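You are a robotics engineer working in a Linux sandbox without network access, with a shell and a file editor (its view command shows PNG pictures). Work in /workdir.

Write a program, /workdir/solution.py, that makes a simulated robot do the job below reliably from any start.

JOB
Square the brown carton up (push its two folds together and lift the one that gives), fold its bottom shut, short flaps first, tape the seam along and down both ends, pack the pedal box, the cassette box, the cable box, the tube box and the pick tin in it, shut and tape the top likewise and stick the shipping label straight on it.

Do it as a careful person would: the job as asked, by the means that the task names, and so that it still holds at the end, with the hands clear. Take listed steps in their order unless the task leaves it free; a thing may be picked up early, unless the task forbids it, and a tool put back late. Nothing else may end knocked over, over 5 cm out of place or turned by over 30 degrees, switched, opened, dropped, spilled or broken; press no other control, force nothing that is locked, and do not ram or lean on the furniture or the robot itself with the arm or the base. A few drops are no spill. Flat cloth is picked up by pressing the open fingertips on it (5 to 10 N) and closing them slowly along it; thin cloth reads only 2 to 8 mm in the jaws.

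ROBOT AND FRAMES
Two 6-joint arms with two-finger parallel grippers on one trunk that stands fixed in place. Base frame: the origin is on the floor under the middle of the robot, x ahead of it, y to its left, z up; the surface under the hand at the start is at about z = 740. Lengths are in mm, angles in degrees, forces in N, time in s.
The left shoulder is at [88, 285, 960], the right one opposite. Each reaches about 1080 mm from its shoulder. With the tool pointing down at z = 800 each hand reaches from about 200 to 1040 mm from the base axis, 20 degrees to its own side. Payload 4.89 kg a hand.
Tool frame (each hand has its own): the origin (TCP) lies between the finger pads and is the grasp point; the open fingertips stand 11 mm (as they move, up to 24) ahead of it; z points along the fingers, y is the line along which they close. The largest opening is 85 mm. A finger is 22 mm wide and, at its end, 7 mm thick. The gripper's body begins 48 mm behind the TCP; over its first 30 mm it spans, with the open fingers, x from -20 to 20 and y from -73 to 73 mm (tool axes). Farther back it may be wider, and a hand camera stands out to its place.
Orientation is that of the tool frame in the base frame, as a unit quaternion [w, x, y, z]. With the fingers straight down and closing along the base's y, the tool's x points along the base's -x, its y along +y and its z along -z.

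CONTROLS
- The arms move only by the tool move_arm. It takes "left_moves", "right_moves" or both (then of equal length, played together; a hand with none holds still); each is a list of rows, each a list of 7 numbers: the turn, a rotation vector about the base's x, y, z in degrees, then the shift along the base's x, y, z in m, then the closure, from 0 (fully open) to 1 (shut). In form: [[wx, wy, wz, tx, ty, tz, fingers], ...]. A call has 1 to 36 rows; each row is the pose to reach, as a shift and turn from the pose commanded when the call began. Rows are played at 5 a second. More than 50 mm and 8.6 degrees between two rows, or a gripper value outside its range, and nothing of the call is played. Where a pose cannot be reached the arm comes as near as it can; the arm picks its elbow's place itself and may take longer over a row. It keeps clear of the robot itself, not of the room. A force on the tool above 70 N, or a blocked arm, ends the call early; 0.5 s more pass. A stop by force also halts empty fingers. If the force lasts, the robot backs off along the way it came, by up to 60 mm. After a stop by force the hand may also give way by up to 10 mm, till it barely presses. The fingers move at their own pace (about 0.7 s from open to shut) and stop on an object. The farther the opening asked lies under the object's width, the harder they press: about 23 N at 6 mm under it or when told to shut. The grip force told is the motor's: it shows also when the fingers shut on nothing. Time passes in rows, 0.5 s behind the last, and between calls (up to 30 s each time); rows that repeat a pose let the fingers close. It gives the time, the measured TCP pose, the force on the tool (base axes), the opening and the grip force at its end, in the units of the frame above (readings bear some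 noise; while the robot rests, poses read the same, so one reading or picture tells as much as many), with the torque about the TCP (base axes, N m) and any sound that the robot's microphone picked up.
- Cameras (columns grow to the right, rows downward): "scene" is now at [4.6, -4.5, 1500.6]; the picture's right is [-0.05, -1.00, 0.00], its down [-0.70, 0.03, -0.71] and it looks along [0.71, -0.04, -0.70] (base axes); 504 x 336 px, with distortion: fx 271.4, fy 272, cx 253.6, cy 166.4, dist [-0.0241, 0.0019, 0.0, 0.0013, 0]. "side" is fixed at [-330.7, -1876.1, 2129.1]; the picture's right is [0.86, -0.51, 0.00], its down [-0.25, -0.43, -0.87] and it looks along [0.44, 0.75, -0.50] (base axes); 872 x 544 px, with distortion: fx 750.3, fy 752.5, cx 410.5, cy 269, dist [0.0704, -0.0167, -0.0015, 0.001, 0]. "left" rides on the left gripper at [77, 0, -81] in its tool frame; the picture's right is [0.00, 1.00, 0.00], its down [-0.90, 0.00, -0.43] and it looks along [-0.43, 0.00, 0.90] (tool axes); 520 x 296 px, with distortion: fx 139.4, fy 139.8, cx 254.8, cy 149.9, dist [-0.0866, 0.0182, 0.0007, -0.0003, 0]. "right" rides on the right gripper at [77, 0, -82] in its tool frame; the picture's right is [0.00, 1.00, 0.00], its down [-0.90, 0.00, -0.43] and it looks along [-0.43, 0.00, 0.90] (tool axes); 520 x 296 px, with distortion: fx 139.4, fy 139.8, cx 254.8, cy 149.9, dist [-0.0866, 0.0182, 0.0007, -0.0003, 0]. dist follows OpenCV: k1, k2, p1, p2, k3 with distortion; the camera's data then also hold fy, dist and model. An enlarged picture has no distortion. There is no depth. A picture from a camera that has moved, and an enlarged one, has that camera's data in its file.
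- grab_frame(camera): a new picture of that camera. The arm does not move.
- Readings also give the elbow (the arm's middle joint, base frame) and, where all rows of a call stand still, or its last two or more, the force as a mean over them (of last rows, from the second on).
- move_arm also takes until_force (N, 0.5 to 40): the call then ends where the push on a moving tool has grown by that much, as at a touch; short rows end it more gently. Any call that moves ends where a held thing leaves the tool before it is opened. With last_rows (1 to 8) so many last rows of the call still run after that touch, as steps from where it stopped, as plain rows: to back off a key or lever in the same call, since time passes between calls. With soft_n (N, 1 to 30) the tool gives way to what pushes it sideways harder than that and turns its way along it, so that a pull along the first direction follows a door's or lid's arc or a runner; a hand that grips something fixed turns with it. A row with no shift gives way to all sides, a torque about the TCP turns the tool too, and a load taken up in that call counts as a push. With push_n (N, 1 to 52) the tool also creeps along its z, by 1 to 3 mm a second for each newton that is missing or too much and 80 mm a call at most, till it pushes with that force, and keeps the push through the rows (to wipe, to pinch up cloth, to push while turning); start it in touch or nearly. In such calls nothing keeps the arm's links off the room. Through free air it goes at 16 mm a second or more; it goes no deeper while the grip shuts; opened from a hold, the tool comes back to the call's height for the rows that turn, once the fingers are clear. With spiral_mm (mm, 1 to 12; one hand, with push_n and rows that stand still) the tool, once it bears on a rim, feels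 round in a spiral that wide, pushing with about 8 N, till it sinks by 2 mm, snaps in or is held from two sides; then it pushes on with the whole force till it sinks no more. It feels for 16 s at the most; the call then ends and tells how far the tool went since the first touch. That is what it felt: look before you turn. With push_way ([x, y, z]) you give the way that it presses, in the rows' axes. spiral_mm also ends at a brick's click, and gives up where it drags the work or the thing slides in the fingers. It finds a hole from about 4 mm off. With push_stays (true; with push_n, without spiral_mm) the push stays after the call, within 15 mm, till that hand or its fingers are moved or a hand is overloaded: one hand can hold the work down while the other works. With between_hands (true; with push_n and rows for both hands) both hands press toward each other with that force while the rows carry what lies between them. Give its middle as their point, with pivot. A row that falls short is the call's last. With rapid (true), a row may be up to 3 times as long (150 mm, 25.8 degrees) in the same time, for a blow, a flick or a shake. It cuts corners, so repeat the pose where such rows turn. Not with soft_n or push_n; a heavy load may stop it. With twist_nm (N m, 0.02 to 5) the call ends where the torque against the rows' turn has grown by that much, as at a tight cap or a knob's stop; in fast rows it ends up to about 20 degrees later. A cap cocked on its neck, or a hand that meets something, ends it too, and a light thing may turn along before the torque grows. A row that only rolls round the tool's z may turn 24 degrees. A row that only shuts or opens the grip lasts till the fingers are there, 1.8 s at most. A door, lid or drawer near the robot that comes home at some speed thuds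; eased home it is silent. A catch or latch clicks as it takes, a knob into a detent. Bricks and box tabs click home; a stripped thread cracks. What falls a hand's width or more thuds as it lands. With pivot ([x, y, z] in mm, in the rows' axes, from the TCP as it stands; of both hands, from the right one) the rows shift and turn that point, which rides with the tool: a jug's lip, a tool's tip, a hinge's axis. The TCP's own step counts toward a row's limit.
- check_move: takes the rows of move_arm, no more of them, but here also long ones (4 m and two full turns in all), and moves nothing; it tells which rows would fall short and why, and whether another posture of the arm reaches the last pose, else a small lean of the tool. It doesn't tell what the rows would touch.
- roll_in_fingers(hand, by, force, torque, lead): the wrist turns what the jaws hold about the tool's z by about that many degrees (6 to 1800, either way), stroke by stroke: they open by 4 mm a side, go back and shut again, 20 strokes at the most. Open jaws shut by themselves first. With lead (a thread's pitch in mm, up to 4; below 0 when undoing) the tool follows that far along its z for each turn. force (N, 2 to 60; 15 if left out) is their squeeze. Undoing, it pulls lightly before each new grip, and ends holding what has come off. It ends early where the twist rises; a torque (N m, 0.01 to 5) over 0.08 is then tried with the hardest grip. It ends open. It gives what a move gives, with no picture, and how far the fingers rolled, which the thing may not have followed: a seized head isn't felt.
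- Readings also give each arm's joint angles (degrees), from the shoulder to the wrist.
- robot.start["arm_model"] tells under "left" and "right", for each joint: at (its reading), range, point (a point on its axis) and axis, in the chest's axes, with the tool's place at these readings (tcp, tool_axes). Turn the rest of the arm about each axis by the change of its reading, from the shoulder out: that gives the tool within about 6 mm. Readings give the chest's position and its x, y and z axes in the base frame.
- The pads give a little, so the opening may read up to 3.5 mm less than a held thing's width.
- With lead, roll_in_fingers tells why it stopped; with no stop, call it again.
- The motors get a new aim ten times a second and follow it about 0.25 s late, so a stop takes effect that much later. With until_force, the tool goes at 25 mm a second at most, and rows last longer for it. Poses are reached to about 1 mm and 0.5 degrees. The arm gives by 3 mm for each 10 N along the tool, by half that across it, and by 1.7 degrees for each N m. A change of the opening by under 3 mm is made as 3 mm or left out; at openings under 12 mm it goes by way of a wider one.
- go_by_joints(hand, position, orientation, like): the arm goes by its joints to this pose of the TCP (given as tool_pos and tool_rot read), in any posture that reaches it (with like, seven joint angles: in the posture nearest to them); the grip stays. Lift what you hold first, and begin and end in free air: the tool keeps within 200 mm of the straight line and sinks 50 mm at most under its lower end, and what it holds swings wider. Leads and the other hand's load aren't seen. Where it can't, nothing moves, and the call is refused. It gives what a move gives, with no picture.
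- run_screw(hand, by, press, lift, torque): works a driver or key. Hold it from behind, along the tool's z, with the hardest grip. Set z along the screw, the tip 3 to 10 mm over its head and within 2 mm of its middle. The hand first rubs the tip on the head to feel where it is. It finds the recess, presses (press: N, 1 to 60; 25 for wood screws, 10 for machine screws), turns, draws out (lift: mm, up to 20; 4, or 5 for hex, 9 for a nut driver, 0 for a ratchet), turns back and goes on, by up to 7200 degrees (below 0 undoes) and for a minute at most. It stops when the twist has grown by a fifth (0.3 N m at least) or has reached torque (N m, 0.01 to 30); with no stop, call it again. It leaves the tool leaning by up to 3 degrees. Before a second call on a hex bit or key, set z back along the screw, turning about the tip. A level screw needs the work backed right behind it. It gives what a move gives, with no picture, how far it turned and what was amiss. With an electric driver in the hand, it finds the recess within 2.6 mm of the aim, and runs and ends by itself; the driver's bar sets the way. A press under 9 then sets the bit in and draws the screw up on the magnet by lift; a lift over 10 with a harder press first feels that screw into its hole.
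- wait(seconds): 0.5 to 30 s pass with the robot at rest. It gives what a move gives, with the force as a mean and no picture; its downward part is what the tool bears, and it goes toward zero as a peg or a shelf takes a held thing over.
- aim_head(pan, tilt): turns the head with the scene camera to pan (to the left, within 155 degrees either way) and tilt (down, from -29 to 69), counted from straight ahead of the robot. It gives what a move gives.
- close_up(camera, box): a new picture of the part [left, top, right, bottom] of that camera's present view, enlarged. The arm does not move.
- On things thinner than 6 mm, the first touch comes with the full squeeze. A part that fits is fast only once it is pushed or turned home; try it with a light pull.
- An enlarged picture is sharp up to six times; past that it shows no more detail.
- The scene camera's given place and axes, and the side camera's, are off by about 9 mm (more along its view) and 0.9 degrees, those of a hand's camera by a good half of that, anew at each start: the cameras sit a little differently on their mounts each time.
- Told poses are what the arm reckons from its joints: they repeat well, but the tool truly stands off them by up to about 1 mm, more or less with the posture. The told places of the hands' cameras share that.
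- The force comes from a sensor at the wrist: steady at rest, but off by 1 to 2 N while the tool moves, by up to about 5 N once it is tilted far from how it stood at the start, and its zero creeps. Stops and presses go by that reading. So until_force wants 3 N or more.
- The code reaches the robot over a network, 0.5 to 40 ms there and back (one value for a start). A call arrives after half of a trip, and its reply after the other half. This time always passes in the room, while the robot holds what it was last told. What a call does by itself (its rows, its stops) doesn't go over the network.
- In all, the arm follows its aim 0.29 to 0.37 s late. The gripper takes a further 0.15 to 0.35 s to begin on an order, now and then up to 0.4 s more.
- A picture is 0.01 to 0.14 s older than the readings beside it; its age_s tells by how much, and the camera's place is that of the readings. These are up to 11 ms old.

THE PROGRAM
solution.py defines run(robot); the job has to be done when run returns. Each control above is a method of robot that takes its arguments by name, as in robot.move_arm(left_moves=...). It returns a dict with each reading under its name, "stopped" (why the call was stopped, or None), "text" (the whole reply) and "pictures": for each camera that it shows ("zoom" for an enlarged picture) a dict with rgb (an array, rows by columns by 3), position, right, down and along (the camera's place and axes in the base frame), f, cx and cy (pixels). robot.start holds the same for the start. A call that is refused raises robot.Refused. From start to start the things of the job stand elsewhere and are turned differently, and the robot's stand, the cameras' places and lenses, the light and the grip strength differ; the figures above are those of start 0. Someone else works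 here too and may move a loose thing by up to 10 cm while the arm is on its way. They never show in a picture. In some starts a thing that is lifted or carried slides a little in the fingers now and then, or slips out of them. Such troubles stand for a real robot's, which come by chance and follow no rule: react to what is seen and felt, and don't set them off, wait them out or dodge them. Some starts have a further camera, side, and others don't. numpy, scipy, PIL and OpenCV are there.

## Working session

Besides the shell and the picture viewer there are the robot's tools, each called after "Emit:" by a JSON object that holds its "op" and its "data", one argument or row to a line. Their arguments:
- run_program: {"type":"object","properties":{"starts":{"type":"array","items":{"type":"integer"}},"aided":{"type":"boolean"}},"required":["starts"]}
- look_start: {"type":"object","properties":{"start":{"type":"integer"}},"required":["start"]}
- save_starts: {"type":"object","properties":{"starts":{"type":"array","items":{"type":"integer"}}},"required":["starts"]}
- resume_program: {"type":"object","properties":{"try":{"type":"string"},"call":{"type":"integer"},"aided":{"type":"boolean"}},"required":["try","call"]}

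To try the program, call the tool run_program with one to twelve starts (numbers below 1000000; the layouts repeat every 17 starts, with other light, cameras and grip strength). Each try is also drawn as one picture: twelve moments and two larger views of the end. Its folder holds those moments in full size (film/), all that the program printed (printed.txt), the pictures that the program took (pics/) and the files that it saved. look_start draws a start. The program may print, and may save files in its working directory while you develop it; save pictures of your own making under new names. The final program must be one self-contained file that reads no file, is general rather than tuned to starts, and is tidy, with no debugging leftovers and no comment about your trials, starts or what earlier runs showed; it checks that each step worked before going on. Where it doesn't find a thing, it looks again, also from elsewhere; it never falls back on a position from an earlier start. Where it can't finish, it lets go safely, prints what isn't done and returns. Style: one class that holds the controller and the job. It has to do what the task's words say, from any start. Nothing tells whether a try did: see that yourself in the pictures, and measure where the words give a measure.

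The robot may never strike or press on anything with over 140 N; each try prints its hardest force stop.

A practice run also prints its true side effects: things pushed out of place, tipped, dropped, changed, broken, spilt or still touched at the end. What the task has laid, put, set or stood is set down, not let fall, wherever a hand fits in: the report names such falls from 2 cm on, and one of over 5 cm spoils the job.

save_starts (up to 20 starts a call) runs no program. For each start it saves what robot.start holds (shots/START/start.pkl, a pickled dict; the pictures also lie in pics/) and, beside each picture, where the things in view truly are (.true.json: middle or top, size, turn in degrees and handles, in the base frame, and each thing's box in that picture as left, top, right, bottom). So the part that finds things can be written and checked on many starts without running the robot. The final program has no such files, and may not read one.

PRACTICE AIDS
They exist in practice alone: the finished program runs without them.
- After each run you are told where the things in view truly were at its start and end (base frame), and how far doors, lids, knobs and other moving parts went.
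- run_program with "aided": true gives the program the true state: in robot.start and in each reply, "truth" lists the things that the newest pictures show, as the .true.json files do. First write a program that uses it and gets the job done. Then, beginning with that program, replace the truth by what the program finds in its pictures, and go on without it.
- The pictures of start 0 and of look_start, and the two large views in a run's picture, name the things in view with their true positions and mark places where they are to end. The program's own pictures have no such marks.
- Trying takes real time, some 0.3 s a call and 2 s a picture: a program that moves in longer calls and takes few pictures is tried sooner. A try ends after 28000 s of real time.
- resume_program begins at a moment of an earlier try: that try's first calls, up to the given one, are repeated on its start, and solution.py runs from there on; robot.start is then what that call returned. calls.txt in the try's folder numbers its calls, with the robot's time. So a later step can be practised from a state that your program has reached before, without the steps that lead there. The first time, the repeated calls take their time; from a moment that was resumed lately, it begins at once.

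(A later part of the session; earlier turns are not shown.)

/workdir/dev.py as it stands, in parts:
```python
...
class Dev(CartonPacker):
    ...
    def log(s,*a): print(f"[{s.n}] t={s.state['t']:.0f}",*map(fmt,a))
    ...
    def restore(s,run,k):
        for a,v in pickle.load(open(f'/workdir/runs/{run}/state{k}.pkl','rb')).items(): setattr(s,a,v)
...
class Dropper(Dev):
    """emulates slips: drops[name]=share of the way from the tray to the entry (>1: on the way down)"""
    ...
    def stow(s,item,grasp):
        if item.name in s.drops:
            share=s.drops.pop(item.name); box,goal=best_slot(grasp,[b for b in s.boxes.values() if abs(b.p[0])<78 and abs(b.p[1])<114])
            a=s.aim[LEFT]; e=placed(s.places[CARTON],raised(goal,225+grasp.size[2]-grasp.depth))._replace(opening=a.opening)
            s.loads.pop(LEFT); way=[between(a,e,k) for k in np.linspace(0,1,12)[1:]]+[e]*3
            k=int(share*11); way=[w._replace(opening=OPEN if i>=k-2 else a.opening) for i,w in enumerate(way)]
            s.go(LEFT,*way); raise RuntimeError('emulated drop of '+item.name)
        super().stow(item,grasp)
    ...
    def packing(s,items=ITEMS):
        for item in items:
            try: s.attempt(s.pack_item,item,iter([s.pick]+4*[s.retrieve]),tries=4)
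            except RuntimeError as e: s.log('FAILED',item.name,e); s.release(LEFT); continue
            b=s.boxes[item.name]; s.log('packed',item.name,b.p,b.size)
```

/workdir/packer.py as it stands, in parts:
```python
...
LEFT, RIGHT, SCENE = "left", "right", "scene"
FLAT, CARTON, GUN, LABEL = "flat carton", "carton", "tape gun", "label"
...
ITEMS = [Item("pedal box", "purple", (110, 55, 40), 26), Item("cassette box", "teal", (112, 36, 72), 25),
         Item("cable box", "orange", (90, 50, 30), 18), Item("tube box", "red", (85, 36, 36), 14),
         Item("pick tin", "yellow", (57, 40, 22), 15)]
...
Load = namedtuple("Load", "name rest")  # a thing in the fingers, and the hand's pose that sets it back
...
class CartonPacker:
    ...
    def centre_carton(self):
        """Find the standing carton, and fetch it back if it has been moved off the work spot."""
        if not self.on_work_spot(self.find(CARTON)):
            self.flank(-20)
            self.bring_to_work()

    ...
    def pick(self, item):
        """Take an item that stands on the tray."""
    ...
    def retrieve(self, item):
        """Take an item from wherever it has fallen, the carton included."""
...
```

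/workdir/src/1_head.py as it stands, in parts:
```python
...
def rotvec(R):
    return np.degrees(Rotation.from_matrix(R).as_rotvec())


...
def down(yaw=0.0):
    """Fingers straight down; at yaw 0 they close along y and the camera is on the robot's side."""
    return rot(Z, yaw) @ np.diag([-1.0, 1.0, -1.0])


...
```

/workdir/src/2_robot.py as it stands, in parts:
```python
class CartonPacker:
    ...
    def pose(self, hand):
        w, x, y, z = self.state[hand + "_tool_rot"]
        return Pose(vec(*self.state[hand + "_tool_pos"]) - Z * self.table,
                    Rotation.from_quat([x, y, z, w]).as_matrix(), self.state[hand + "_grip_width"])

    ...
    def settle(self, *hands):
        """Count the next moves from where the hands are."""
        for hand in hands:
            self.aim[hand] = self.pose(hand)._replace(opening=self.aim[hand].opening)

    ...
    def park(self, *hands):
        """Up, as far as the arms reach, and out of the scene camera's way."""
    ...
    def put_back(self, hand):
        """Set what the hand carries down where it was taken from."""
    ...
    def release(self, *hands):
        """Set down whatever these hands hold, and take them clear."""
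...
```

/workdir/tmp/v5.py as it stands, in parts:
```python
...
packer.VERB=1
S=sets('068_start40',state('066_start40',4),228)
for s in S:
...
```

```bash
cd /workdir && sed -n 340,660p src/3_job.py
```

```text
    def take_gun(self):
        """Grip the tape gun and lift it."""
        def hover(place):
            over = placed(place, gun_grip())
            self.go(RIGHT, Pose(reachable(RIGHT, over.p, 250), down(90), 45), shifted(over, Z * 110), Pose())

        if wrist_slack(self.find(GUN)) < 10:
            self.turn_gun(within_wrist_range)
        grip = placed(self.approach_gun(hover), gun_grip())
        self.go(RIGHT, shifted(grip, Z * 60))
        if not self.go(RIGHT, grip, step=15, until_force=12):
            raise RuntimeError("the fingers do not get round the tape gun's handle")
        self.grip(8, RIGHT)
        if not 12 < self.pose(RIGHT).opening < 28:
            raise RuntimeError("the tape gun's handle is not in the fingers")
        self.loads[RIGHT], self.first_hub = Load(GUN, grip._replace(opening=50)), self.look_at_hub()
        self.go(RIGHT, self.off(RIGHT, Z * 70), step=15)
        self.go(RIGHT, self.off(RIGHT, Z * 110))

    def look_at_hub(self):
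        hand = self.pose(RIGHT)
        return hub_offset(self.look(RIGHT, hand.p + hand.R @ vec(50, 0, 40), 380), hand)

    def check_grip_on_gun(self):
        """Look how the tape gun sits in the fingers by now; gives that grip."""
        slide = self.look_at_hub() - self.first_hub
        grip = gun_grip(slide * (np.hypot(slide[0], slide[2]) > 5 or abs(slide[3]) > 3))
        self.loads[RIGHT] = Load(GUN, placed(self.places[GUN], grip)._replace(opening=50))
        self.note("gun grip", self.first_hub, slide)
        return grip

    def run_tape(self):
        """One strip: up the far end wall, along the seam and down the near end wall, where it is cut."""
        carton, top, grip = self.places[CARTON], self.height, gun_grip()
        along = rot(Z, carton.yaw) @ Y

        def roll(*way, **options):
            poses = (with_roller_at(grip, y, top + z, lean) for y, z, lean in way)
            return self.go(RIGHT, *poses, frame=carton, **options)

        roll((-165, 60, -5), (-165, 40, -5), step=30, turn=6)
        grip = self.check_grip_on_gun()
        if angle_between(grip, gun_grip()) > 15 or distance(grip, gun_grip()) > 35:
            raise RuntimeError("the tape gun has slid in the fingers")
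        roll((-165, -20, -5), (-145, -53, -5), step=30, turn=6)
        unloaded = self.force(RIGHT)
        roll((-124, -53, -5), step=6)
        carton = shifted(carton, along * (self.bear(RIGHT, along, 6.5, unloaded, 0.6, 12) - 2))
        self.note("far wall", (unloaded - self.force(RIGHT)) @ rot(Z, carton.yaw), (carton.p - self.places[CARTON].p) @ along)
        roll((-122, -4, -5), step=10)
        roll((-127, 2, -5), (-126, 11, -5), (-118, 19, -5), (-105, 19, -5), (-105, 19, -5), step=6)
        unloaded = self.force(RIGHT)
        roll((-105, 12, -5), step=4)
        grip = shifted(grip, X * self.bear(RIGHT, -Z, 7, unloaded, 2.5, 12))
        self.note("top", (unloaded - self.force(RIGHT)) @ rot(Z, carton.yaw), grip.p)
        if not roll((-20, 12, 0), step=10, until_force=8):
            self.log("BLOCKED")
            self.go(RIGHT, self.off(RIGHT, Z * 15), step=10)
            roll((-20, 24, 0), (-20, 12, 0), step=10)
        self.note("mid", (unloaded - self.force(RIGHT)) @ rot(Z, carton.yaw))
        self.go(LEFT, self.off(LEFT, Z * 20 + along * 10), placed(carton, beside_seam(top, 22)))
        idle = self.force(LEFT)
        self.go(LEFT, beside_seam(top, -8), frame=carton, step=6)
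        self.bear(LEFT, -Z, 26, idle, 2.3, 8)
        self.note("side hold", idle - self.force(LEFT))
        roll((60, 10.5, 25), (104, 9, 42), step=12)
        self.note("end", (unloaded - self.force(RIGHT)) @ rot(Z, carton.yaw))
        roll((114, 12, 46), (124, 11, 52), (133, 6, 58), (133, -6, 58), step=6)
        unloaded = self.force(RIGHT)
        roll((124, -8, 58), step=6)
        carton = shifted(carton, -along * (self.bear(RIGHT, -along, 6.5, unloaded, 0.8, 12) - 2))
        self.note("near wall", (unloaded - self.force(RIGHT)) @ rot(Z, carton.yaw), (carton.p - self.places[CARTON].p) @ along)
        roll((122, -51, 58), step=6)
        self.note("down", (unloaded - self.force(RIGHT)) @ rot(Z, carton.yaw))
        roll((122, -51, 50), turn=3)
        self.heard = ""
        for lean in range(47, 28, -3):
            roll((122, -51, lean), turn=1.5)
            if "snap" in self.heard:
                break
        else:
            raise RuntimeError("the tape does not tear off")
        self.note("cut", lean, (unloaded - self.force(RIGHT)) @ rot(Z, carton.yaw))
        roll((150, -48, lean + 3), step=10)
        self.go(LEFT, self.off(LEFT, vec(30, 60, 60)))
        self.park(LEFT)

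    def is_taped(self):
        """Look at the seam and both end walls; the far one shows only to the right hand's camera."""
        carton, top = self.find(CARTON), self.height
        view = self.look(SCENE, carton.p + Z * top / 2, 480)
        covers = [tape_cover(view, carton, (0, -105, top), (0, 105, top)),
                  tape_cover(view, carton, (0, HALF_LENGTH, top - 10), (0, HALF_LENGTH, top - 38))]
        self.go(RIGHT, Pose(at(carton, (-115, -288, top + 110)), rot(X, 25) @ down(), OPEN), Pose())
        view = self.look(RIGHT, at(carton, (0, -HALF_LENGTH, top - 25)), 300)
        covers.append(tape_cover(view, carton, (0, -HALF_LENGTH, top - 10), (0, -HALF_LENGTH, top - 38)))
        self.park(RIGHT)
        self.note("tape", covers)
        return min(covers) > 0.8

    def lay_strip(self):
        """Tape the seam. The left hand holds the flaps down, from folding them or anew."""
        if distance(self.aim[LEFT], placed(self.places[CARTON], on_seam(self.height, -6))) > 25:
            self.park(LEFT)
            carton = self.approach_carton(lambda seen: self.go(LEFT, on_seam(self.height, 110, 60), frame=seen), LEFT)
            unloaded = self.force(LEFT)
            self.go(LEFT, on_seam(self.height, 15, 60), on_seam(self.height, -3), frame=carton, step=10)
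            self.hold_seam(unloaded)
        self.take_gun()
        self.run_tape()
        self.check_grip_on_gun()
        self.put_back(RIGHT)
        self.park(RIGHT)
        if not self.is_taped():
            raise RuntimeError("the tape does not cover the seam and both ends")

    def tidy_gun(self):
        place = self.find(GUN)
        if distance(place, self.gun_home) > 15 or abs(wrap(place.yaw - self.gun_home.yaw)) > 6:
            self.turn_gun(lambda _: self.gun_home)

    def tape(self):
        self.gun_home = None
        self.attempt(self.lay_strip, tries=4, hands=[RIGHT])
        self.attempt(self.tidy_gun)

    # ------------------------------------------------------------------------------------ packing

    def inspect(self, point):
        """Look down on a point of the carton's frame from three sides, and note how the items there lie."""
        carton, views = self.places[CARTON], []
        for x, y, yaw in ((35, -45, 0), (35, 75, 0), (45, -40, -90)):
            eye = reachable(LEFT, at(carton, point + vec(x, y, 0)), 220)
            self.go(LEFT, Pose(eye, down(carton.yaw + yaw), OPEN), Pose())
            view = self.look(LEFT, at(carton, (*point[:2], 30)), 520)
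            views.append(seen_from(carton, without_tools(view, self.places)))
        for item in ITEMS:
            found = spot_in_space(views, item)
            found and self.note("inspect", item.name, found.place.p, found.place.size, rotvec(found.place.R), found.fit)
            if found and found.fit > 0.6:
                self.boxes[item.name] = found.place

    def lift_item(self, item, grasp):
        """Take an item from just above it, and lift it higher than the flaps."""
        _, width, height = grasp.size
        if not self.go(LEFT, grasp.pose, step=10, until_force=8):
            raise RuntimeError(f"the fingers do not get round the {item.name}")
        self.grip(width - 8, LEFT)
        if abs(self.pose(LEFT).opening - width) > 5:
            raise RuntimeError(f"the {item.name} is not in the fingers")
        self.loads[LEFT] = Load(item.name, grasp.pose)
        self.boxes.pop(item.name, None)
        self.go(LEFT, self.off(LEFT, Z * 10), self.off(LEFT, Z * 35), self.off(LEFT, Z * 125),
                Pose(reachable(LEFT, grasp.pose.p, 225 + height - grasp.depth, grasp.pose.R)))
        return grasp

    def pick(self, item):
        """Take an item that stands on the tray."""
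        (_, width, height), depth = item.size, item.depth

        def over(place, up):
            pose = tips_at(place.p + Z * (height / 2 - depth + up), down(wrap(place.yaw, 180)), width)
            return pose._replace(opening=width + 16)

        def hover(place):
            self.go(LEFT, over(place, 0)._replace(p=reachable(LEFT, place.p, 220)), over(place, depth + 60), Pose())

        self.find(item.name)
        place = self.approach(item.name, hover, LEFT)
        self.go(LEFT, over(place, depth + 15))
        return self.lift_item(item, Grasp(over(place, 0), item.size, depth, 0))

    def retrieve(self, item):
        """Take an item from wherever it has fallen, the carton included."""
        carton, last = self.places[CARTON], self.places[item.name].p
        view = without_tools(self.look(SCENE, MIDDLE, 1300), self.places)
        glimpses = [middle_of(view, patch, 30) for patch in blobs(coloured(view.rgb, item.colour), 3)]
        glimpses.sort(key=lambda point: np.linalg.norm(point - (carton.p + last) / 2))
        self.boxes.pop(item.name, None)
        for point in (carton.p, *glimpses, last, *at(carton, outline(170, 200, 200)[::2])):
            self.inspect((point - carton.p) @ rot(Z, carton.yaw))
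            if item.name in self.boxes:
                break
        else:
            raise RuntimeError(f"the {item.name} is nowhere to be seen")
        if not is_packed(self.boxes[item.name]):
            self.inspect(self.boxes[item.name].p)
        box = self.boxes.pop(item.name)
        grasp = best_grasp(box, self.boxes.values(), vec(-115, 120) - carton.yaw)
        self.note("grasp", grasp.pose.p, rotvec(grasp.pose.R @ down().T), grasp.pose.opening, grasp[1:], hand_gap(grasp.pose, [*self.boxes.values(), *carton_walls()]))
        pose = placed(carton, grasp.pose)
        self.go(LEFT, pose._replace(p=reachable(LEFT, raised(pose, 230).p, 230, pose.R)), raised(pose, max(140, pose.p[2] + 45)))
        return self.lift_item(item, grasp._replace(pose=pose))

    def stow(self, item, grasp):
        """Lower the held item into the carton until it stands on something, let go and see how it lies."""
        box, goal = best_slot(grasp, [box for box in self.boxes.values() if abs(box.p[0]) < HALF_WIDTH and abs(box.p[1]) < HALF_LENGTH])
        hanging = grasp.size[2] - grasp.depth
        entry = raised(goal, 225 + hanging)
        self.go(LEFT, entry, frame=self.places[CARTON])
        carton = self.recheck(CARTON)
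        self.go(LEFT, entry, raised(goal, max(135 + hanging, goal.p[2] + 30)), frame=carton, step=30)
        if self.go(LEFT, raised(goal, goal.p[2] + 25), frame=carton, step=10, until_force=8):
            self.go(LEFT, Pose(goal.p - Z * 12), frame=carton, step=8, until_force=4)
        self.note(item.name, box.p, rotvec(goal.R @ down().T)[0], (self.pose(LEFT).p - placed(carton, goal).p) @ rot(Z, carton.yaw), self.pose(LEFT).opening)
        if self.pose(LEFT).p[2] > goal.p[2] + 28:
            self.go(LEFT, entry, frame=carton)
            raise RuntimeError(f"the {item.name} does not go down into the carton")
        self.let_go(LEFT, goal.opening)
        self.boxes[item.name] = box
        self.go(LEFT, raised(goal, goal.p[2] + 40), frame=carton, step=10)
        self.go(LEFT, entry, frame=carton)
        self.inspect(np.zeros(3))
        self.park(LEFT)
        if not is_packed(self.boxes[item.name]):
            raise RuntimeError(f"the {item.name} does not lie well in the carton")

    def pack_item(self, item, ways_to_take):
        self.centre_carton()
        self.stow(item, next(ways_to_take)(item))

    def pack(self):
        self.attempt(self.splay_near_flap)
        for item in ITEMS:
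            self.attempt(self.pack_item, item, iter([self.pick] + 4 * [self.retrieve]), tries=5)

    # ---------------------------------------------------------------------------------- the label

    def take_label(self):
        """Pinch the label where it stands out over the feeder's edge, and lift it off."""
        def pinch(back=0.0, up=0.0):
            R = pinching(0, 25)
            return tips_at(vec(-65, 0, 2 + up) - R[:, 2] * back, R)._replace(opening=24)

        def hover(place):
            self.go(RIGHT, Pose(reachable(RIGHT, at(place, (-140, 0, 0)), 295), down(place.yaw - 90), 24),
                    placed(place, pinch(60, 60)), Pose())

        self.centre_carton()
        self.find(LABEL)
        place = self.approach(LABEL, hover, RIGHT)
        self.go(RIGHT, pinch(45), frame=place)
        self.go(RIGHT, pinch(), frame=place, step=10)
        self.grip(SHUT, RIGHT)
        self.go(RIGHT, self.off(RIGHT, rot(Z, place.yaw) @ vec(-17, 0, 170)), step=8)
        self.go(RIGHT, Pose(vec(650, -400, TRAVEL), pinching(50, 45)), Pose(vec(700, -200, TRAVEL), pinching(100, 45)),
                step=25, turn=5)
        seen = self.glance(LABEL)
        self.note("label left", seen)
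        if seen:
            raise RuntimeError("the label is still on its feeder")

    def stick_label(self):
        """Let the label's far end touch, lay the rest down over it, let go and dab it on."""
        self.attempt(self.take_label)
        carton, top, R = self.recheck(CARTON), self.height + 2, pinching(90, 45)

        def laying(y, height, opening=SHUT):
            return tips_at(vec(-36, y, top + height), R)._replace(opening=opening)

        def dabbing(y, height):
            return tips_at(vec(-36, y, top + height), rot(X, -15) @ down(-90))

        self.go(RIGHT, laying(25, 160), frame=carton, step=25, turn=5)
        self.go(RIGHT, laying(25, 123), *(laying(80 - 136 * cos(angle), 136 * sin(angle)) for angle in (50, 35, 20, 5)),
                frame=carton, step=8)
        self.go(LEFT, dabbing(50, 100), dabbing(50, 15), frame=carton)
        unloaded = self.force(LEFT)
        self.go(LEFT, dabbing(50, -2), frame=carton, step=5)
        depth = -2 - self.bear(LEFT, -Z, 8, unloaded, 2.0, 6)
        self.go(RIGHT, *[laying(-56, 14, 12)] * 4, laying(-90, 18, 12), frame=carton, step=5)
        self.go(RIGHT, self.off(RIGHT, vec(-25, -50, 70)), Pose(vec(700, -300, TRAVEL), pinching(100, 45)))
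        self.park(RIGHT)
        for y in (68, 25, 0, -25, -48, -68):
            self.go(LEFT, self.off(LEFT, Z * 14), placed(carton, dabbing(y, 12)))
            self.go(LEFT, dabbing(y, depth), Pose(), frame=carton, step=6)
        self.park(LEFT)
        carton = self.find(CARTON)
        found = spot_block(self.look(SCENE, carton.p + Z * top, 420), "white", LABEL_SIZE, self.height)
        self.note("label", found and ((found.place.p - carton.p) @ rot(Z, carton.yaw), wrap(found.place.yaw - carton.yaw - 90, 180), found.fit))
        if not found or found.fit < 0.8 or abs(wrap(found.place.yaw - carton.yaw - 90, 180)) > 5:
            raise RuntimeError("the label does not lie flat and straight on the carton")

    # ------------------------------------------------------------------------------------ the job

    def note(self, *values):
        pass

    def log(self, *values):
        pass

    def drift(self, place):
        pass

    def steps(self):
        return [("look the table over", lambda: self.attempt(self.survey)),
                ("square the carton up", self.square_up),
                ("fold the bottom shut", lambda: self.attempt(self.shut, 0)),
                ("tape the bottom", self.tape),
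                ("turn the carton upright", self.turn_upright),
                ("pack the five things", self.pack),
                ("fold the top shut", lambda: self.attempt(self.shut, 40)),
                ("tape the top", self.tape),
                ("stick the label on", self.stick_label)]

    def work(self):
        steps = self.steps()
        for index, (_, step) in enumerate(steps):
            try:
                step()
            except RuntimeError as trouble:
                print(f"Giving up: {trouble}. Not done: {'; '.join(name for name, _ in steps[index:])}.")
                with suppress(RuntimeError):
                    self.release(LEFT, RIGHT)
                return
        print("The carton is packed, taped and labelled.")


def run(robot):
    CartonPacker(robot).work()
```

```bash
cd /workdir && cat dev.py; cat tmp/whole.py; cat tools/build.sh; cat tools/off.py; cat tools/ed.py; cat tmp/slots.py; ls tools; nproc
```

```text
import time, pickle, traceback
import packer
from packer import *
np.set_printoptions(precision=1, suppress=True, linewidth=220)
def fmt(v):
    if isinstance(v,(float,np.floating)): return f'{v:.2f}' if abs(v)<2 else f'{v:.1f}'
    if isinstance(v,Place): return f'({v.p[0]:.0f},{v.p[1]:.0f},{v.yaw:.1f})'
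    if isinstance(v,(tuple,list)): return '('+' '.join(fmt(x) for x in v)+')'
    return str(v)
class Dev(CartonPacker):
    verbose=False
    def __init__(s, robot):
        s.T={}; s.n=0; s.t0=time.time(); s.collect(robot.start); s.fmax=0; super().__init__(robot)
    def collect(s,r):
        for t in r.get('truth') or []: s.T[t['name'].replace('brown carton ','')]=dict(t,stamp=s.n)
    def call(s,control,**a):
        s.n+=1; r=super().call(control,**a); s.collect(r)
        side='left hand' in (r.get('stopped') or '') and 'left the tool' in r['stopped'] and LEFT not in s.loads
        if r.get('stopped') and 'by as much as was asked' not in r['stopped'] and not side: print(f'[{s.n}] STOP',r['stopped'][:150])
        if control=='move_arm' and 'short' in r['text']: print(f'[{s.n}] SHORT',[l[:200] for l in r['text'].split('\n') if 'short' in l])
        h=[l for l in r['text'].split('\n') if 'heard' in l and 'rip' not in l]
        if h: (s.note if 'snap' in h[0] else s.log)(h[0][:80])
        if r.get('stopped') and 'left the tool' in r['stopped'] and s.loads and not side:
            s.log('SLIP',[l.name for l in s.loads.values()],[s.pose(k).p for k in s.loads],'since',r['t']-s.gripped)
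        if not s.loads and 't' in r: s.gripped=r['t']
        if s.trace and control=='move_arm': s.snap()
        return r
    trace=None
    def snap(s):
        cam,p,span=s.trace; n=s.n; s.T0=dict(s.T); v=s.look(cam,p,span); cv2.imwrite(f'tr_{n:03d}.png',v.rgb[...,::-1].clip(0,255)); s.n=n
        new={k:t for k,t in s.T.items() if t['stamp']>n}
        t=new.get('inside'); fl=' '.join(f"{k.replace(' flap','').replace('bottom','b').replace('top','t')}={t['now']:.0f}" for k,t in sorted(new.items()) if 'flap' in k and abs(t['now'])>3)
        s.log('F',s.force(LEFT),s.force(RIGHT),t and (vec(*t['top'][:2]),t['yaw']),fl)
        for t in new.values(): t['stamp']=n
    def note(s,*a):
        line=' '.join([f"[{s.n}] t={s.state['t']:.0f}",*map(fmt,a)])
        print(line,file=open('notes.txt','a'))
        if s.verbose and a[0]!='glance': print(line)
    def log(s,*a): print(f"[{s.n}] t={s.state['t']:.0f}",*map(fmt,a))
    def true(s,k,key='centre'): return vec(*s.T[k][key])-Z*s.table
    def true_flat(s):
        t=s.T['inside']; return Place(vec(*t['top'][:2],0)+rot(Z,t['yaw']+90)@vec(45,-75,0),t['yaw']+90)
    def true_gun(s):
        t=s.T['red tape gun']; return Place(vec(*t['handles'][0])-Z*s.table,t['yaw'])
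    def glance(s,name,*a,**k):
        sight=s.sights[name]; fits=[]
        def spy(view,p):
            f=sight.spot(view,p); fits.append(f); return f
        s.sights[name]=sight._replace(spot=spy)
        try: r=super().glance(name,*a,**k)
        finally: s.sights[name]=sight
        s.note('glance',name,*([fits[-1].place,fits[-1].fit] if fits[-1] else []))
        s.misses+=r is None
        if (r is None and s.misses<6 and not (name==LABEL and s.level)) or (name in s.watch): s.log('see' if r else 'MISS',name,*([fits[-1].place,fits[-1].fit] if fits[-1] else []))
        return r
    watch=(); misses=0
    def play(s,first=0,last=99):
        for k,(name,step) in enumerate(s.steps()):
            if first<=k<=last:
                try: step()
                except Exception:
                    s.log('FAILED',k,traceback.format_exc()[-500:]); return False
                s.note('DONE',k,name,f'real {time.time()-s.t0:.0f}',*([s.wall()] if s.T else []))
                pickle.dump({a:getattr(s,a,None) for a in KEEP},open(f'state{k}.pkl','wb'))
        s.log('ALL DONE'); return True
    def push_folds(s,flat,*a):
        if s.T: s.note('flat err',err(flat,s.true_flat()))
        return super().push_folds(flat,*a)
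    def drift(s,place):
        seen=s.glance(CARTON)
        return seen and ((seen.p-place.p)@rot(Z,place.yaw),seen.yaw-place.yaw)
    def calibrate(s):
        super().calibrate(); s.note('mounts',np.concatenate(list(s.mounts.values())))
    def wall(s):
        k=max(('left wall','right wall','back wall'),key=lambda k:s.T.get(k,{'stamp':-1})['stamp']); t=s.T.get(k)
        return t and ('wall',t['now'] if k!='back wall' else 180-t['now'])
    def restore(s,run,k):
        for a,v in pickle.load(open(f'/workdir/runs/{run}/state{k}.pkl','rb')).items(): setattr(s,a,v)
KEEP='boxes table aim lenses gains mounts places level height hold work_spot gun_home'.split()
def err(a,b,period=360): return f"({(a.p-b.p)[0]:.1f},{(a.p-b.p)[1]:.1f},{wrap(a.yaw-b.yaw,period):.1f})"

class Dropper(Dev):
    """emulates slips: drops[name]=share of the way from the tray to the entry (>1: on the way down)"""
    drops={}
    def stow(s,item,grasp):
        if item.name in s.drops:
            share=s.drops.pop(item.name); box,goal=best_slot(grasp,[b for b in s.boxes.values() if abs(b.p[0])<78 and abs(b.p[1])<114])
            a=s.aim[LEFT]; e=placed(s.places[CARTON],raised(goal,225+grasp.size[2]-grasp.depth))._replace(opening=a.opening)
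            s.loads.pop(LEFT); way=[between(a,e,k) for k in np.linspace(0,1,12)[1:]]+[e]*3
            k=int(share*11); way=[w._replace(opening=OPEN if i>=k-2 else a.opening) for i,w in enumerate(way)]
            s.go(LEFT,*way); raise RuntimeError('emulated drop of '+item.name)
        super().stow(item,grasp)
    def inspect(s,point):
        n=s.n; super().inspect(point); c=s.places[CARTON]; S=getattr(s,'S',[]); s.S=S; truth={}
        for it in ITEMS:
            t=s.T.get(it.name)
            if t and t['stamp']>n:
                truth[it.name]=tr=((vec(*t['centre'])-Z*s.table-c.p)@rot(Z,c.yaw),t['size'],round(wrap(t['yaw']-c.yaw,180)),t['tilt'])
                s.note('   true',it.name,*tr)
        S.append((s.n,c,truth)); pickle.dump(S,open('inspections.pkl','wb'))
    def packing(s,items=ITEMS):
        for item in items:
            try: s.attempt(s.pack_item,item,iter([s.pick]+4*[s.retrieve]),tries=4)
            except RuntimeError as e: s.log('FAILED',item.name,e); s.release(LEFT); continue
            b=s.boxes[item.name]; s.log('packed',item.name,b.p,b.size)
import sys; sys.path.insert(0,'/workdir')
from dev import *
def run(robot):
    s=Dev(robot); s.play()
#!/bin/bash
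cd /workdir && cat src/*.py > packer.py && python3 -c "import packer"
import sys,json,pickle,glob,os; sys.path[:0]=['/workdir','/workdir/tools']
from packer import *
import packer
from mont import mont
np.set_printoptions(precision=1,suppress=True,linewidth=200)
def rundir(r): return glob.glob(f'/workdir/runs/{r}*')[0]
def state(r,k=0): return pickle.load(open(f'{rundir(r)}/state{k}.pkl','rb'))
def load(r,n,cam=SCENE,st=None):
    st=st or state(r); f=glob.glob(f'{rundir(r)}/pics/{int(n):03d}_*.png')[0]; j=json.load(open(f[:-4]+'.json'))
    rgb=cv2.imread(f)[...,::-1].astype(np.float32)*st['gains'].get(cam,1)
    v=View(rgb.astype(np.float32),vec(*j['position'])-Z*st['table'],np.column_stack([j[a] for a in('right','down','along')]),j['f'],vec(j['cx'],j['cy']))
    return remounted(v,st['mounts'][cam])
def bgr(v): return np.ascontiguousarray(v.rgb.clip(0,255).astype(np.uint8)[...,::-1])
def dots(im,v,pts,c=(0,255,0)):
    for p in project(v,np.reshape(pts,(-1,3))): cv2.circle(im,(int(p[0]*8),int(p[1]*8)),6,c,-1,cv2.LINE_AA,3)
    return im
def show(ims,cols=3,w=490):
    if os.path.exists('/workdir/tmp/m.png'): os.remove('/workdir/tmp/m.png')
    mont([cv2.resize(i,(w,int(i.shape[0]*w/i.shape[1])),interpolation=cv2.INTER_AREA) for i in ims],'/workdir/tmp/m.png',cols)
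def picmap(r):
    """call number -> picture number"""
    d=rundir(r); fs=[int(os.path.basename(f)[:3]) for f in sorted(glob.glob(d+'/pics/*.png'))]; fs=[f for f in fs if f]
    cs=[int(l.split()[0]) for l in open(d+'/calls.txt') if 'close_up' in l or 'grab_frame' in l]
    return dict(zip(cs[::-1],fs[::-1]))
def pic(r,call,cam=SCENE,st=None): return load(r,picmap(r)[call],cam,st)
def logged(r,word): return [int(l[1:l.index(']')]) for l in open(rundir(r)+('/notes.txt' if os.path.exists(rundir(r)+'/notes.txt') else '/printed.txt')) if l.startswith('[') and word in l]
def edit(path,*pairs):
    path='/workdir/'+path; s=open(path).read()
    for a,b in pairs:
        assert s.count(a)==1,(s.count(a),a)
        s=s.replace(a,b)
    open(path,'w').write(s)
def between(path,a,b,new):
    path='/workdir/'+path; s=open(path).read(); i=s.index(a); j=s.index(b,i); open(path,'w').write(s[:i]+new+s[j:])
import sys,time; sys.path.insert(0,'tools')
from off import *
def plan(sizes):
    packed=[]
    for s,it in zip(sizes,ITEMS):
        t=time.time(); box,pose=best_slot(Grasp(None,s,min(it.depth,22 if s!=it.size else 99),0),packed)
        print('  ',s,box.p,'top',box.p[2]+s[2]/2,'lean',rotvec(pose.R@down().T)[0].round(),'gap',round(hand_gap(pose,packed+carton_walls()),1),round(time.time()-t,2)); packed.append(box)
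N=[i.size for i in ITEMS]
plan(N)
for k,s in ((1,(112,72,36)),(0,(110,40,55)),(2,(90,30,50))):
    print(k,s); plan(N[:k]+[s]+N[k+1:])
t=time.time()
for b in (Box(vec(5,70,26),rot(Z,3),(110,55,40)),Box(vec(5,0,26),rot(Z,50),(110,55,40)),Box(vec(5,0,26),rot(Z,90),(110,55,40)),Box(vec(5,-60,24),rot(Z,10),(112,72,36)),Box(vec(5,300,24),rot(Z,10),(112,72,36))):
    g=best_grasp(b,[],vec(-165,70)); print(g.pose.p,rotvec(g.pose.R@down().T),g.pose.opening,g[1:],round(hand_gap(g.pose,carton_walls()),1),round(hand_gap(g.pose,[b]),1),round(time.time()-t,2))
build.sh
dry.py
ed.py
insp.py
last.sh
layouts.py
mont.py
off.py
2
```

```bash
cd /workdir && cat > solution.py <<'EOF'
import sys; sys.path.insert(0,'/workdir')
from dev import *
def run(robot):
    s=Dropper(robot); s.restore('066_start40',4); s.settle(LEFT,RIGHT); s.verbose=False
    item=ITEMS[0]; s.drops={item.name:1.0}
    g=s.pick(item); rest=g.pose
    try: s.stow(item,g)
    except RuntimeError as e: s.log(e); s.release(LEFT)
    g=s.retrieve(item); s.log('regrasp',g.size,g.depth,g.shift,rotvec(g.pose.R@down().T))
    s.loads[LEFT]=Load(item.name,rest); s.put_back(LEFT); s.park(LEFT)
    s.packing(ITEMS[:1])
EOF
ls runs | tail -3
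```

```text
067_start40
068_start40
069_start40
```

Emit:
{"op": "resume_program", "data": {
  "try": "066_start40",
  "call": 228,
  "aided": true
}}

```text
start 40: the program crashed; ended at 422 s after 32 calls; force stops 0; side effects: wj carton front top is still touched; wj pedal was dropped, not set down; pedal box was let fall 19 cm into its place; picture: runs/070_start40/film.png
truly, at the start (base frame, mm): brown carton middle [644.0, 69.0, 742.0], turned -71.0 degrees; pedal box middle [823.0, 439.0, 764.0], turned -84.0 degrees; brown carton inside top [602.0, 55.0, 818.0], turned -71.0 degrees; cassette box middle [733.0, 435.0, 780.0], turned -89.0 degrees; cable box middle [637.0, 440.0, 759.0], turned -83.0 degrees; tube box middle [798.0, 326.0, 762.0], turned 1.0 degrees; pick tin middle [658.0, 326.0, 755.0], turned 7.0 degrees; shipping label middle [697.0, -521.0, 815.0], turned -63.0 degrees; white order tray middle [730.0, 395.0, 746.0], turned -87.0 degrees; brown carton back bottom flap middle [608.0, -102.0, 751.0], turned to 0.0 degrees (shut 90.0, open 0.0); brown carton back wall middle [692.0, -73.0, 751.0], turned to 178.0 degrees (shut 90.0, open 0.0); brown carton front bottom flap middle [560.0, 40.0, 742.0], turned to 0.0 degrees (shut 90.0, open 0.0); red tape gun middle [682.0, -308.0, 769.0], turned 7.0 degrees; brown carton left bottom flap middle [552.0, 75.0, 748.0], turned to 0.0 degrees (shut 90.0, open 0.0); brown carton back top flap middle [776.0, -45.0, 751.0], turned to 0.0 degrees (shut 90.0, open 0.0); brown carton left top flap middle [713.0, 129.0, 748.0], turned to 0.0 degrees (shut 90.0, open 0.0)
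truly, at the end (base frame, mm): brown carton middle [736.0, 24.0, 792.0], turned -36.0 degrees; pedal box middle [659.0, -39.0, 767.0], turned -125.0 degrees; brown carton inside top [692.0, -39.0, 748.0], turned -36.0 degrees; cassette box middle [733.0, 435.0, 780.0], turned -89.0 degrees; cable box middle [637.0, 440.0, 759.0], turned -83.0 degrees; tube box middle [798.0, 326.0, 762.0], turned 1.0 degrees; pick tin middle [658.0, 326.0, 755.0], turned 7.0 degrees; shipping label middle [697.0, -521.0, 815.0], turned -63.0 degrees; brown carton front top flap middle [736.0, 23.0, 881.0], turned to 1.1 degrees (shut 90.0, open 0.0); brown carton left top flap middle [603.0, 25.0, 877.0], turned to 0.0 degrees (shut 90.0, open 0.0); brown carton left wall middle [603.0, 25.0, 792.0], turned to 87.6 degrees (shut 90.0, open 0.0); brown carton front bottom flap middle [714.0, -7.0, 742.0], turned to 90.1 degrees (shut 90.0, open 0.0); brown carton left bottom flap middle [635.0, 4.0, 745.0], turned to 89.7 degrees (shut 90.0, open 0.0); brown carton back wall middle [652.0, -105.0, 792.0], turned to 92.4 degrees (shut 90.0, open 0.0); brown carton back bottom flap middle [674.0, -74.0, 742.0], turned to 90.0 degrees (shut 90.0, open 0.0); brown carton back top flap middle [640.0, -122.0, 875.0], turned to -33.4 degrees (shut 90.0, open 0.0)
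truly, parts that move: brown carton back bottom flap turns from 90 (shut) to 0 (open) degrees: 0 at the start, 0 to 90 on the way, 90 at the end; brown carton back wall turns from 90 (shut) to 0 (open) degrees: 178 at the start, 92.4 to 178 on the way, 92.4 at the end; brown carton front bottom flap turns from 90 (shut) to 0 (open) degrees: 0 at the start, 0 to 90.1 on the way, 90.1 at the end; brown carton left bottom flap turns from 90 (shut) to 0 (open) degrees: 0 at the start, 0 to 89.8 on the way, 89.7 at the end; brown carton back top flap turns from 90 (shut) to 0 (open) degrees: 0 at the start, -33.4 to 0 on the way, -33.4 at the end; brown carton left top flap turns from 90 (shut) to 0 (open) degrees: 0 at the start, 0 to 0 on the way, 0 at the end; brown carton front top flap turns from 90 (shut) to 0 (open) degrees: 0.2 at the start, 0.1 to 1.1 on the way, 1.1 at the end; brown carton left wall turns from 90 (shut) to 0 (open) degrees: 87.6 at the start, 87.6 to 87.6 on the way, 87.6 at the end
[8] t=392 heard: thud
[8] t=392 emulated drop of pedal box
Traceback (most recent call last):
  File "solution.py", line 9, in run
    g=s.retrieve(item); s.log('regrasp',g.size,g.depth,g.shift,rotvec(g.pose.R@down().T))
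  File "/workdir/packer.py", line 1636, in retrieve
    return self.lift_item(item, grasp._replace(pose=pose))
           ~~~~~~~~~~~~~~^^^^^^^^^^^^^^^^^^^^^^^^^^^^^^^^^
  File "/workdir/packer.py", line 1590, in lift_item
    raise RuntimeError(f"the fingers do not get round the {item.name}")
RuntimeError: the fingers do not get round the pedal box
```

```bash
cd /workdir && cat runs/070_start40/notes.txt | cut -c1-220; tail -12 runs/070_start40/calls.txt | cut -c1-200
```

```text
[1] t=376 glance pedal box (824,440,-84.6) 0.98
[3] t=379 glance pedal box (824,440,-84.4) 0.97
[21] t=406 inspect pedal box [-46.4  17.7  27.9] (110 55 40) [0.  0.  5.9] 0.98
[21] t=406    true pedal box [-48.2  18.8  27.2] (110.0 55.0 40.0) 6 174
[21] t=406    true cassette box [355.9 277.5  40.2] (112.0 36.0 72.0) 42 0
[21] t=406    true cable box [296.  352.7  19.2] (90.0 50.0 30.0) 48 0
[21] t=406    true tube box [317.3 156.5  22.2] (85.0 36.0 36.0) -48 0
[21] t=406    true pick tin [224.5 261.4  15.2] (60.0 42.0 22.0) -42 0
[30] t=415 inspect pedal box [-46.1  17.7  26.8] (110 55 40) [0.  0.  6.2] 0.98
[30] t=415    true pedal box [-48.2  18.8  27.2] (110.0 55.0 40.0) 6 174
[30] t=415    true cassette box [355.9 277.5  40.2] (112.0 36.0 72.0) 42 0
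[30] t=415    true cable box [296.  352.7  19.2] (90.0 50.0 30.0) 48 0
[30] t=415    true tube box [317.3 156.5  22.2] (85.0 36.0 36.0) -48 0
[30] t=415    true pick tin [224.5 261.4  15.2] (60.0 42.0 22.0) -42 0
[30] t=415 grasp [-27.2  19.7  39.8] [-0.8 15.   6.1] 73.0 ([110.  55.  40.] 22 -15) 10.6
249 406.3 s close_up
250 410.4 s move_arm
251 410.4 s grab_frame
252 410.4 s close_up
253 411.8 s move_arm
254 411.8 s grab_frame
255 411.8 s close_up
256 415.0 s move_arm
257 415.0 s grab_frame
258 415.1 s close_up
259 419.8 s move_arm
260 422.2 s move_arm
```

View /workdir/runs/070_start40/film.png

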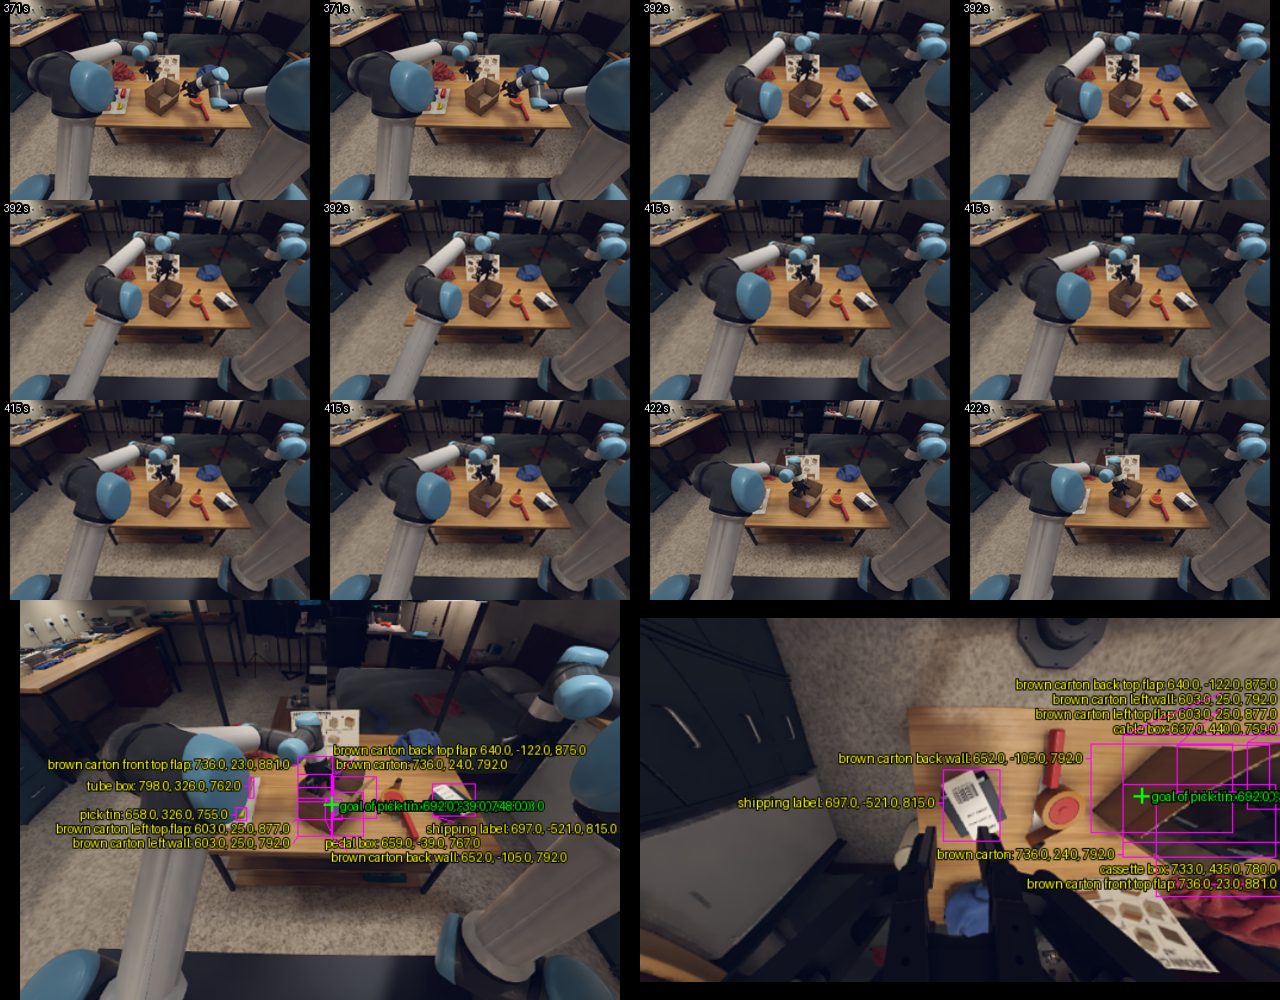

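```bash
cd /workdir && cat > solution.py <<'EOF'
import sys; sys.path.insert(0,'/workdir')
from dev import *
def run(robot):
    s=Dropper(robot); s.restore('066_start40',4); s.settle(LEFT,RIGHT); s.verbose=False
    s.log(s.places[CARTON]); s.centre_carton(); s.log(s.places[CARTON])
    item=ITEMS[0]; s.drops={item.name:1.0}
    g=s.pick(item); rest=g.pose
    try: s.stow(item,g)
    except RuntimeError as e: s.log(e); s.release(LEFT)
    s.centre_carton()
    g=s.retrieve(item); s.log('regrasp',g.size,g.depth,g.shift,rotvec(g.pose.R@down().T))
    s.loads[LEFT]=Load(item.name,rest); s.put_back(LEFT); s.park(LEFT)
    s.packing(ITEMS[:1])
EOF
```

```text
(no output)
```

Emit:
{"op": "resume_program", "data": {
  "try": "066_start40",
  "call": 228,
  "aided": true
}}

```text
start 40: the program ran to its end; ended at 481 s after 61 calls; force stops 0; side effects: wj pedal was dropped, not set down; pedal box was let fall 19 cm into its place; picture: runs/071_start40/film.png
truly, at the start (base frame, mm): brown carton middle [644.0, 69.0, 742.0], turned -71.0 degrees; pedal box middle [823.0, 439.0, 764.0], turned -84.0 degrees; brown carton inside top [602.0, 55.0, 818.0], turned -71.0 degrees; cassette box middle [733.0, 435.0, 780.0], turned -89.0 degrees; cable box middle [637.0, 440.0, 759.0], turned -83.0 degrees; tube box middle [798.0, 326.0, 762.0], turned 1.0 degrees; pick tin middle [658.0, 326.0, 755.0], turned 7.0 degrees; shipping label middle [697.0, -521.0, 815.0], turned -63.0 degrees; white order tray middle [730.0, 395.0, 746.0], turned -87.0 degrees; brown carton back bottom flap middle [608.0, -102.0, 751.0], turned to 0.0 degrees (shut 90.0, open 0.0); brown carton back wall middle [692.0, -73.0, 751.0], turned to 178.0 degrees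 (shut 90.0, open 0.0); brown carton front bottom flap middle [560.0, 40.0, 742.0], turned to 0.0 degrees (shut 90.0, open 0.0); red tape gun middle [682.0, -308.0, 769.0], turned 7.0 degrees; brown carton left bottom flap middle [552.0, 75.0, 748.0], turned to 0.0 degrees (shut 90.0, open 0.0); brown carton back top flap middle [776.0, -45.0, 751.0], turned to 0.0 degrees (shut 90.0, open 0.0); brown carton left top flap middle [713.0, 129.0, 748.0], turned to 0.0 degrees (shut 90.0, open 0.0)
truly, at the end (base frame, mm): brown carton middle [754.0, 43.0, 792.0], turned -46.0 degrees; pedal box middle [673.0, 38.0, 767.0], turned -136.0 degrees; brown carton inside top [698.0, -10.0, 748.0], turned -46.0 degrees; cassette box middle [733.0, 435.0, 780.0], turned -89.0 degrees; cable box middle [637.0, 440.0, 759.0], turned -83.0 degrees; tube box middle [798.0, 326.0, 762.0], turned 1.0 degrees; pick tin middle [658.0, 326.0, 755.0], turned 7.0 degrees; shipping label middle [697.0, -521.0, 815.0], turned -63.0 degrees; label feeder middle [699.0, -520.0, 777.0], turned -63.0 degrees; white order tray middle [730.0, 395.0, 746.0], turned -87.0 degrees; red tape gun middle [681.0, -308.0, 769.0], turned 7.0 degrees
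truly, parts that move: brown carton back bottom flap turns from 90 (shut) to 0 (open) degrees: 0 at the start, 0 to 90 on the way, 90 at the end; brown carton back wall turns from 90 (shut) to 0 (open) degrees: 178 at the start, 92.4 to 178 on the way, 92.4 at the end; brown carton front bottom flap turns from 90 (shut) to 0 (open) degrees: 0 at the start, 0 to 90.1 on the way, 89.6 at the end; brown carton left bottom flap turns from 90 (shut) to 0 (open) degrees: 0 at the start, 0 to 89.8 on the way, 89.7 at the end; brown carton back top flap turns from 90 (shut) to 0 (open) degrees: 0 at the start, -32.9 to 0 on the way, -32.9 at the end; brown carton left top flap turns from 90 (shut) to 0 (open) degrees: 0 at the start, 0 to 0 on the way, 0 at the end; brown carton front top flap turns from 90 (shut) to 0 (open) degrees: 0.2 at the start, -0.2 to 0.2 on the way, -0.2 at the end; brown carton left wall turns from 90 (shut) to 0 (open) degrees: 87.6 at the start, 87.6 to 87.6 on the way, 87.6 at the end
[0] t=376 (705,-15,48.5)
[1] t=376 (704,-15,47.8)
[9] t=392 emulated drop of pedal box
[27] t=420 regrasp [110.  55.  40.] 22 15 [-6.1 14.2 46.3]
[61] t=481 packed pedal box [14.9 56.2 29.5] (110 55 40)
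```

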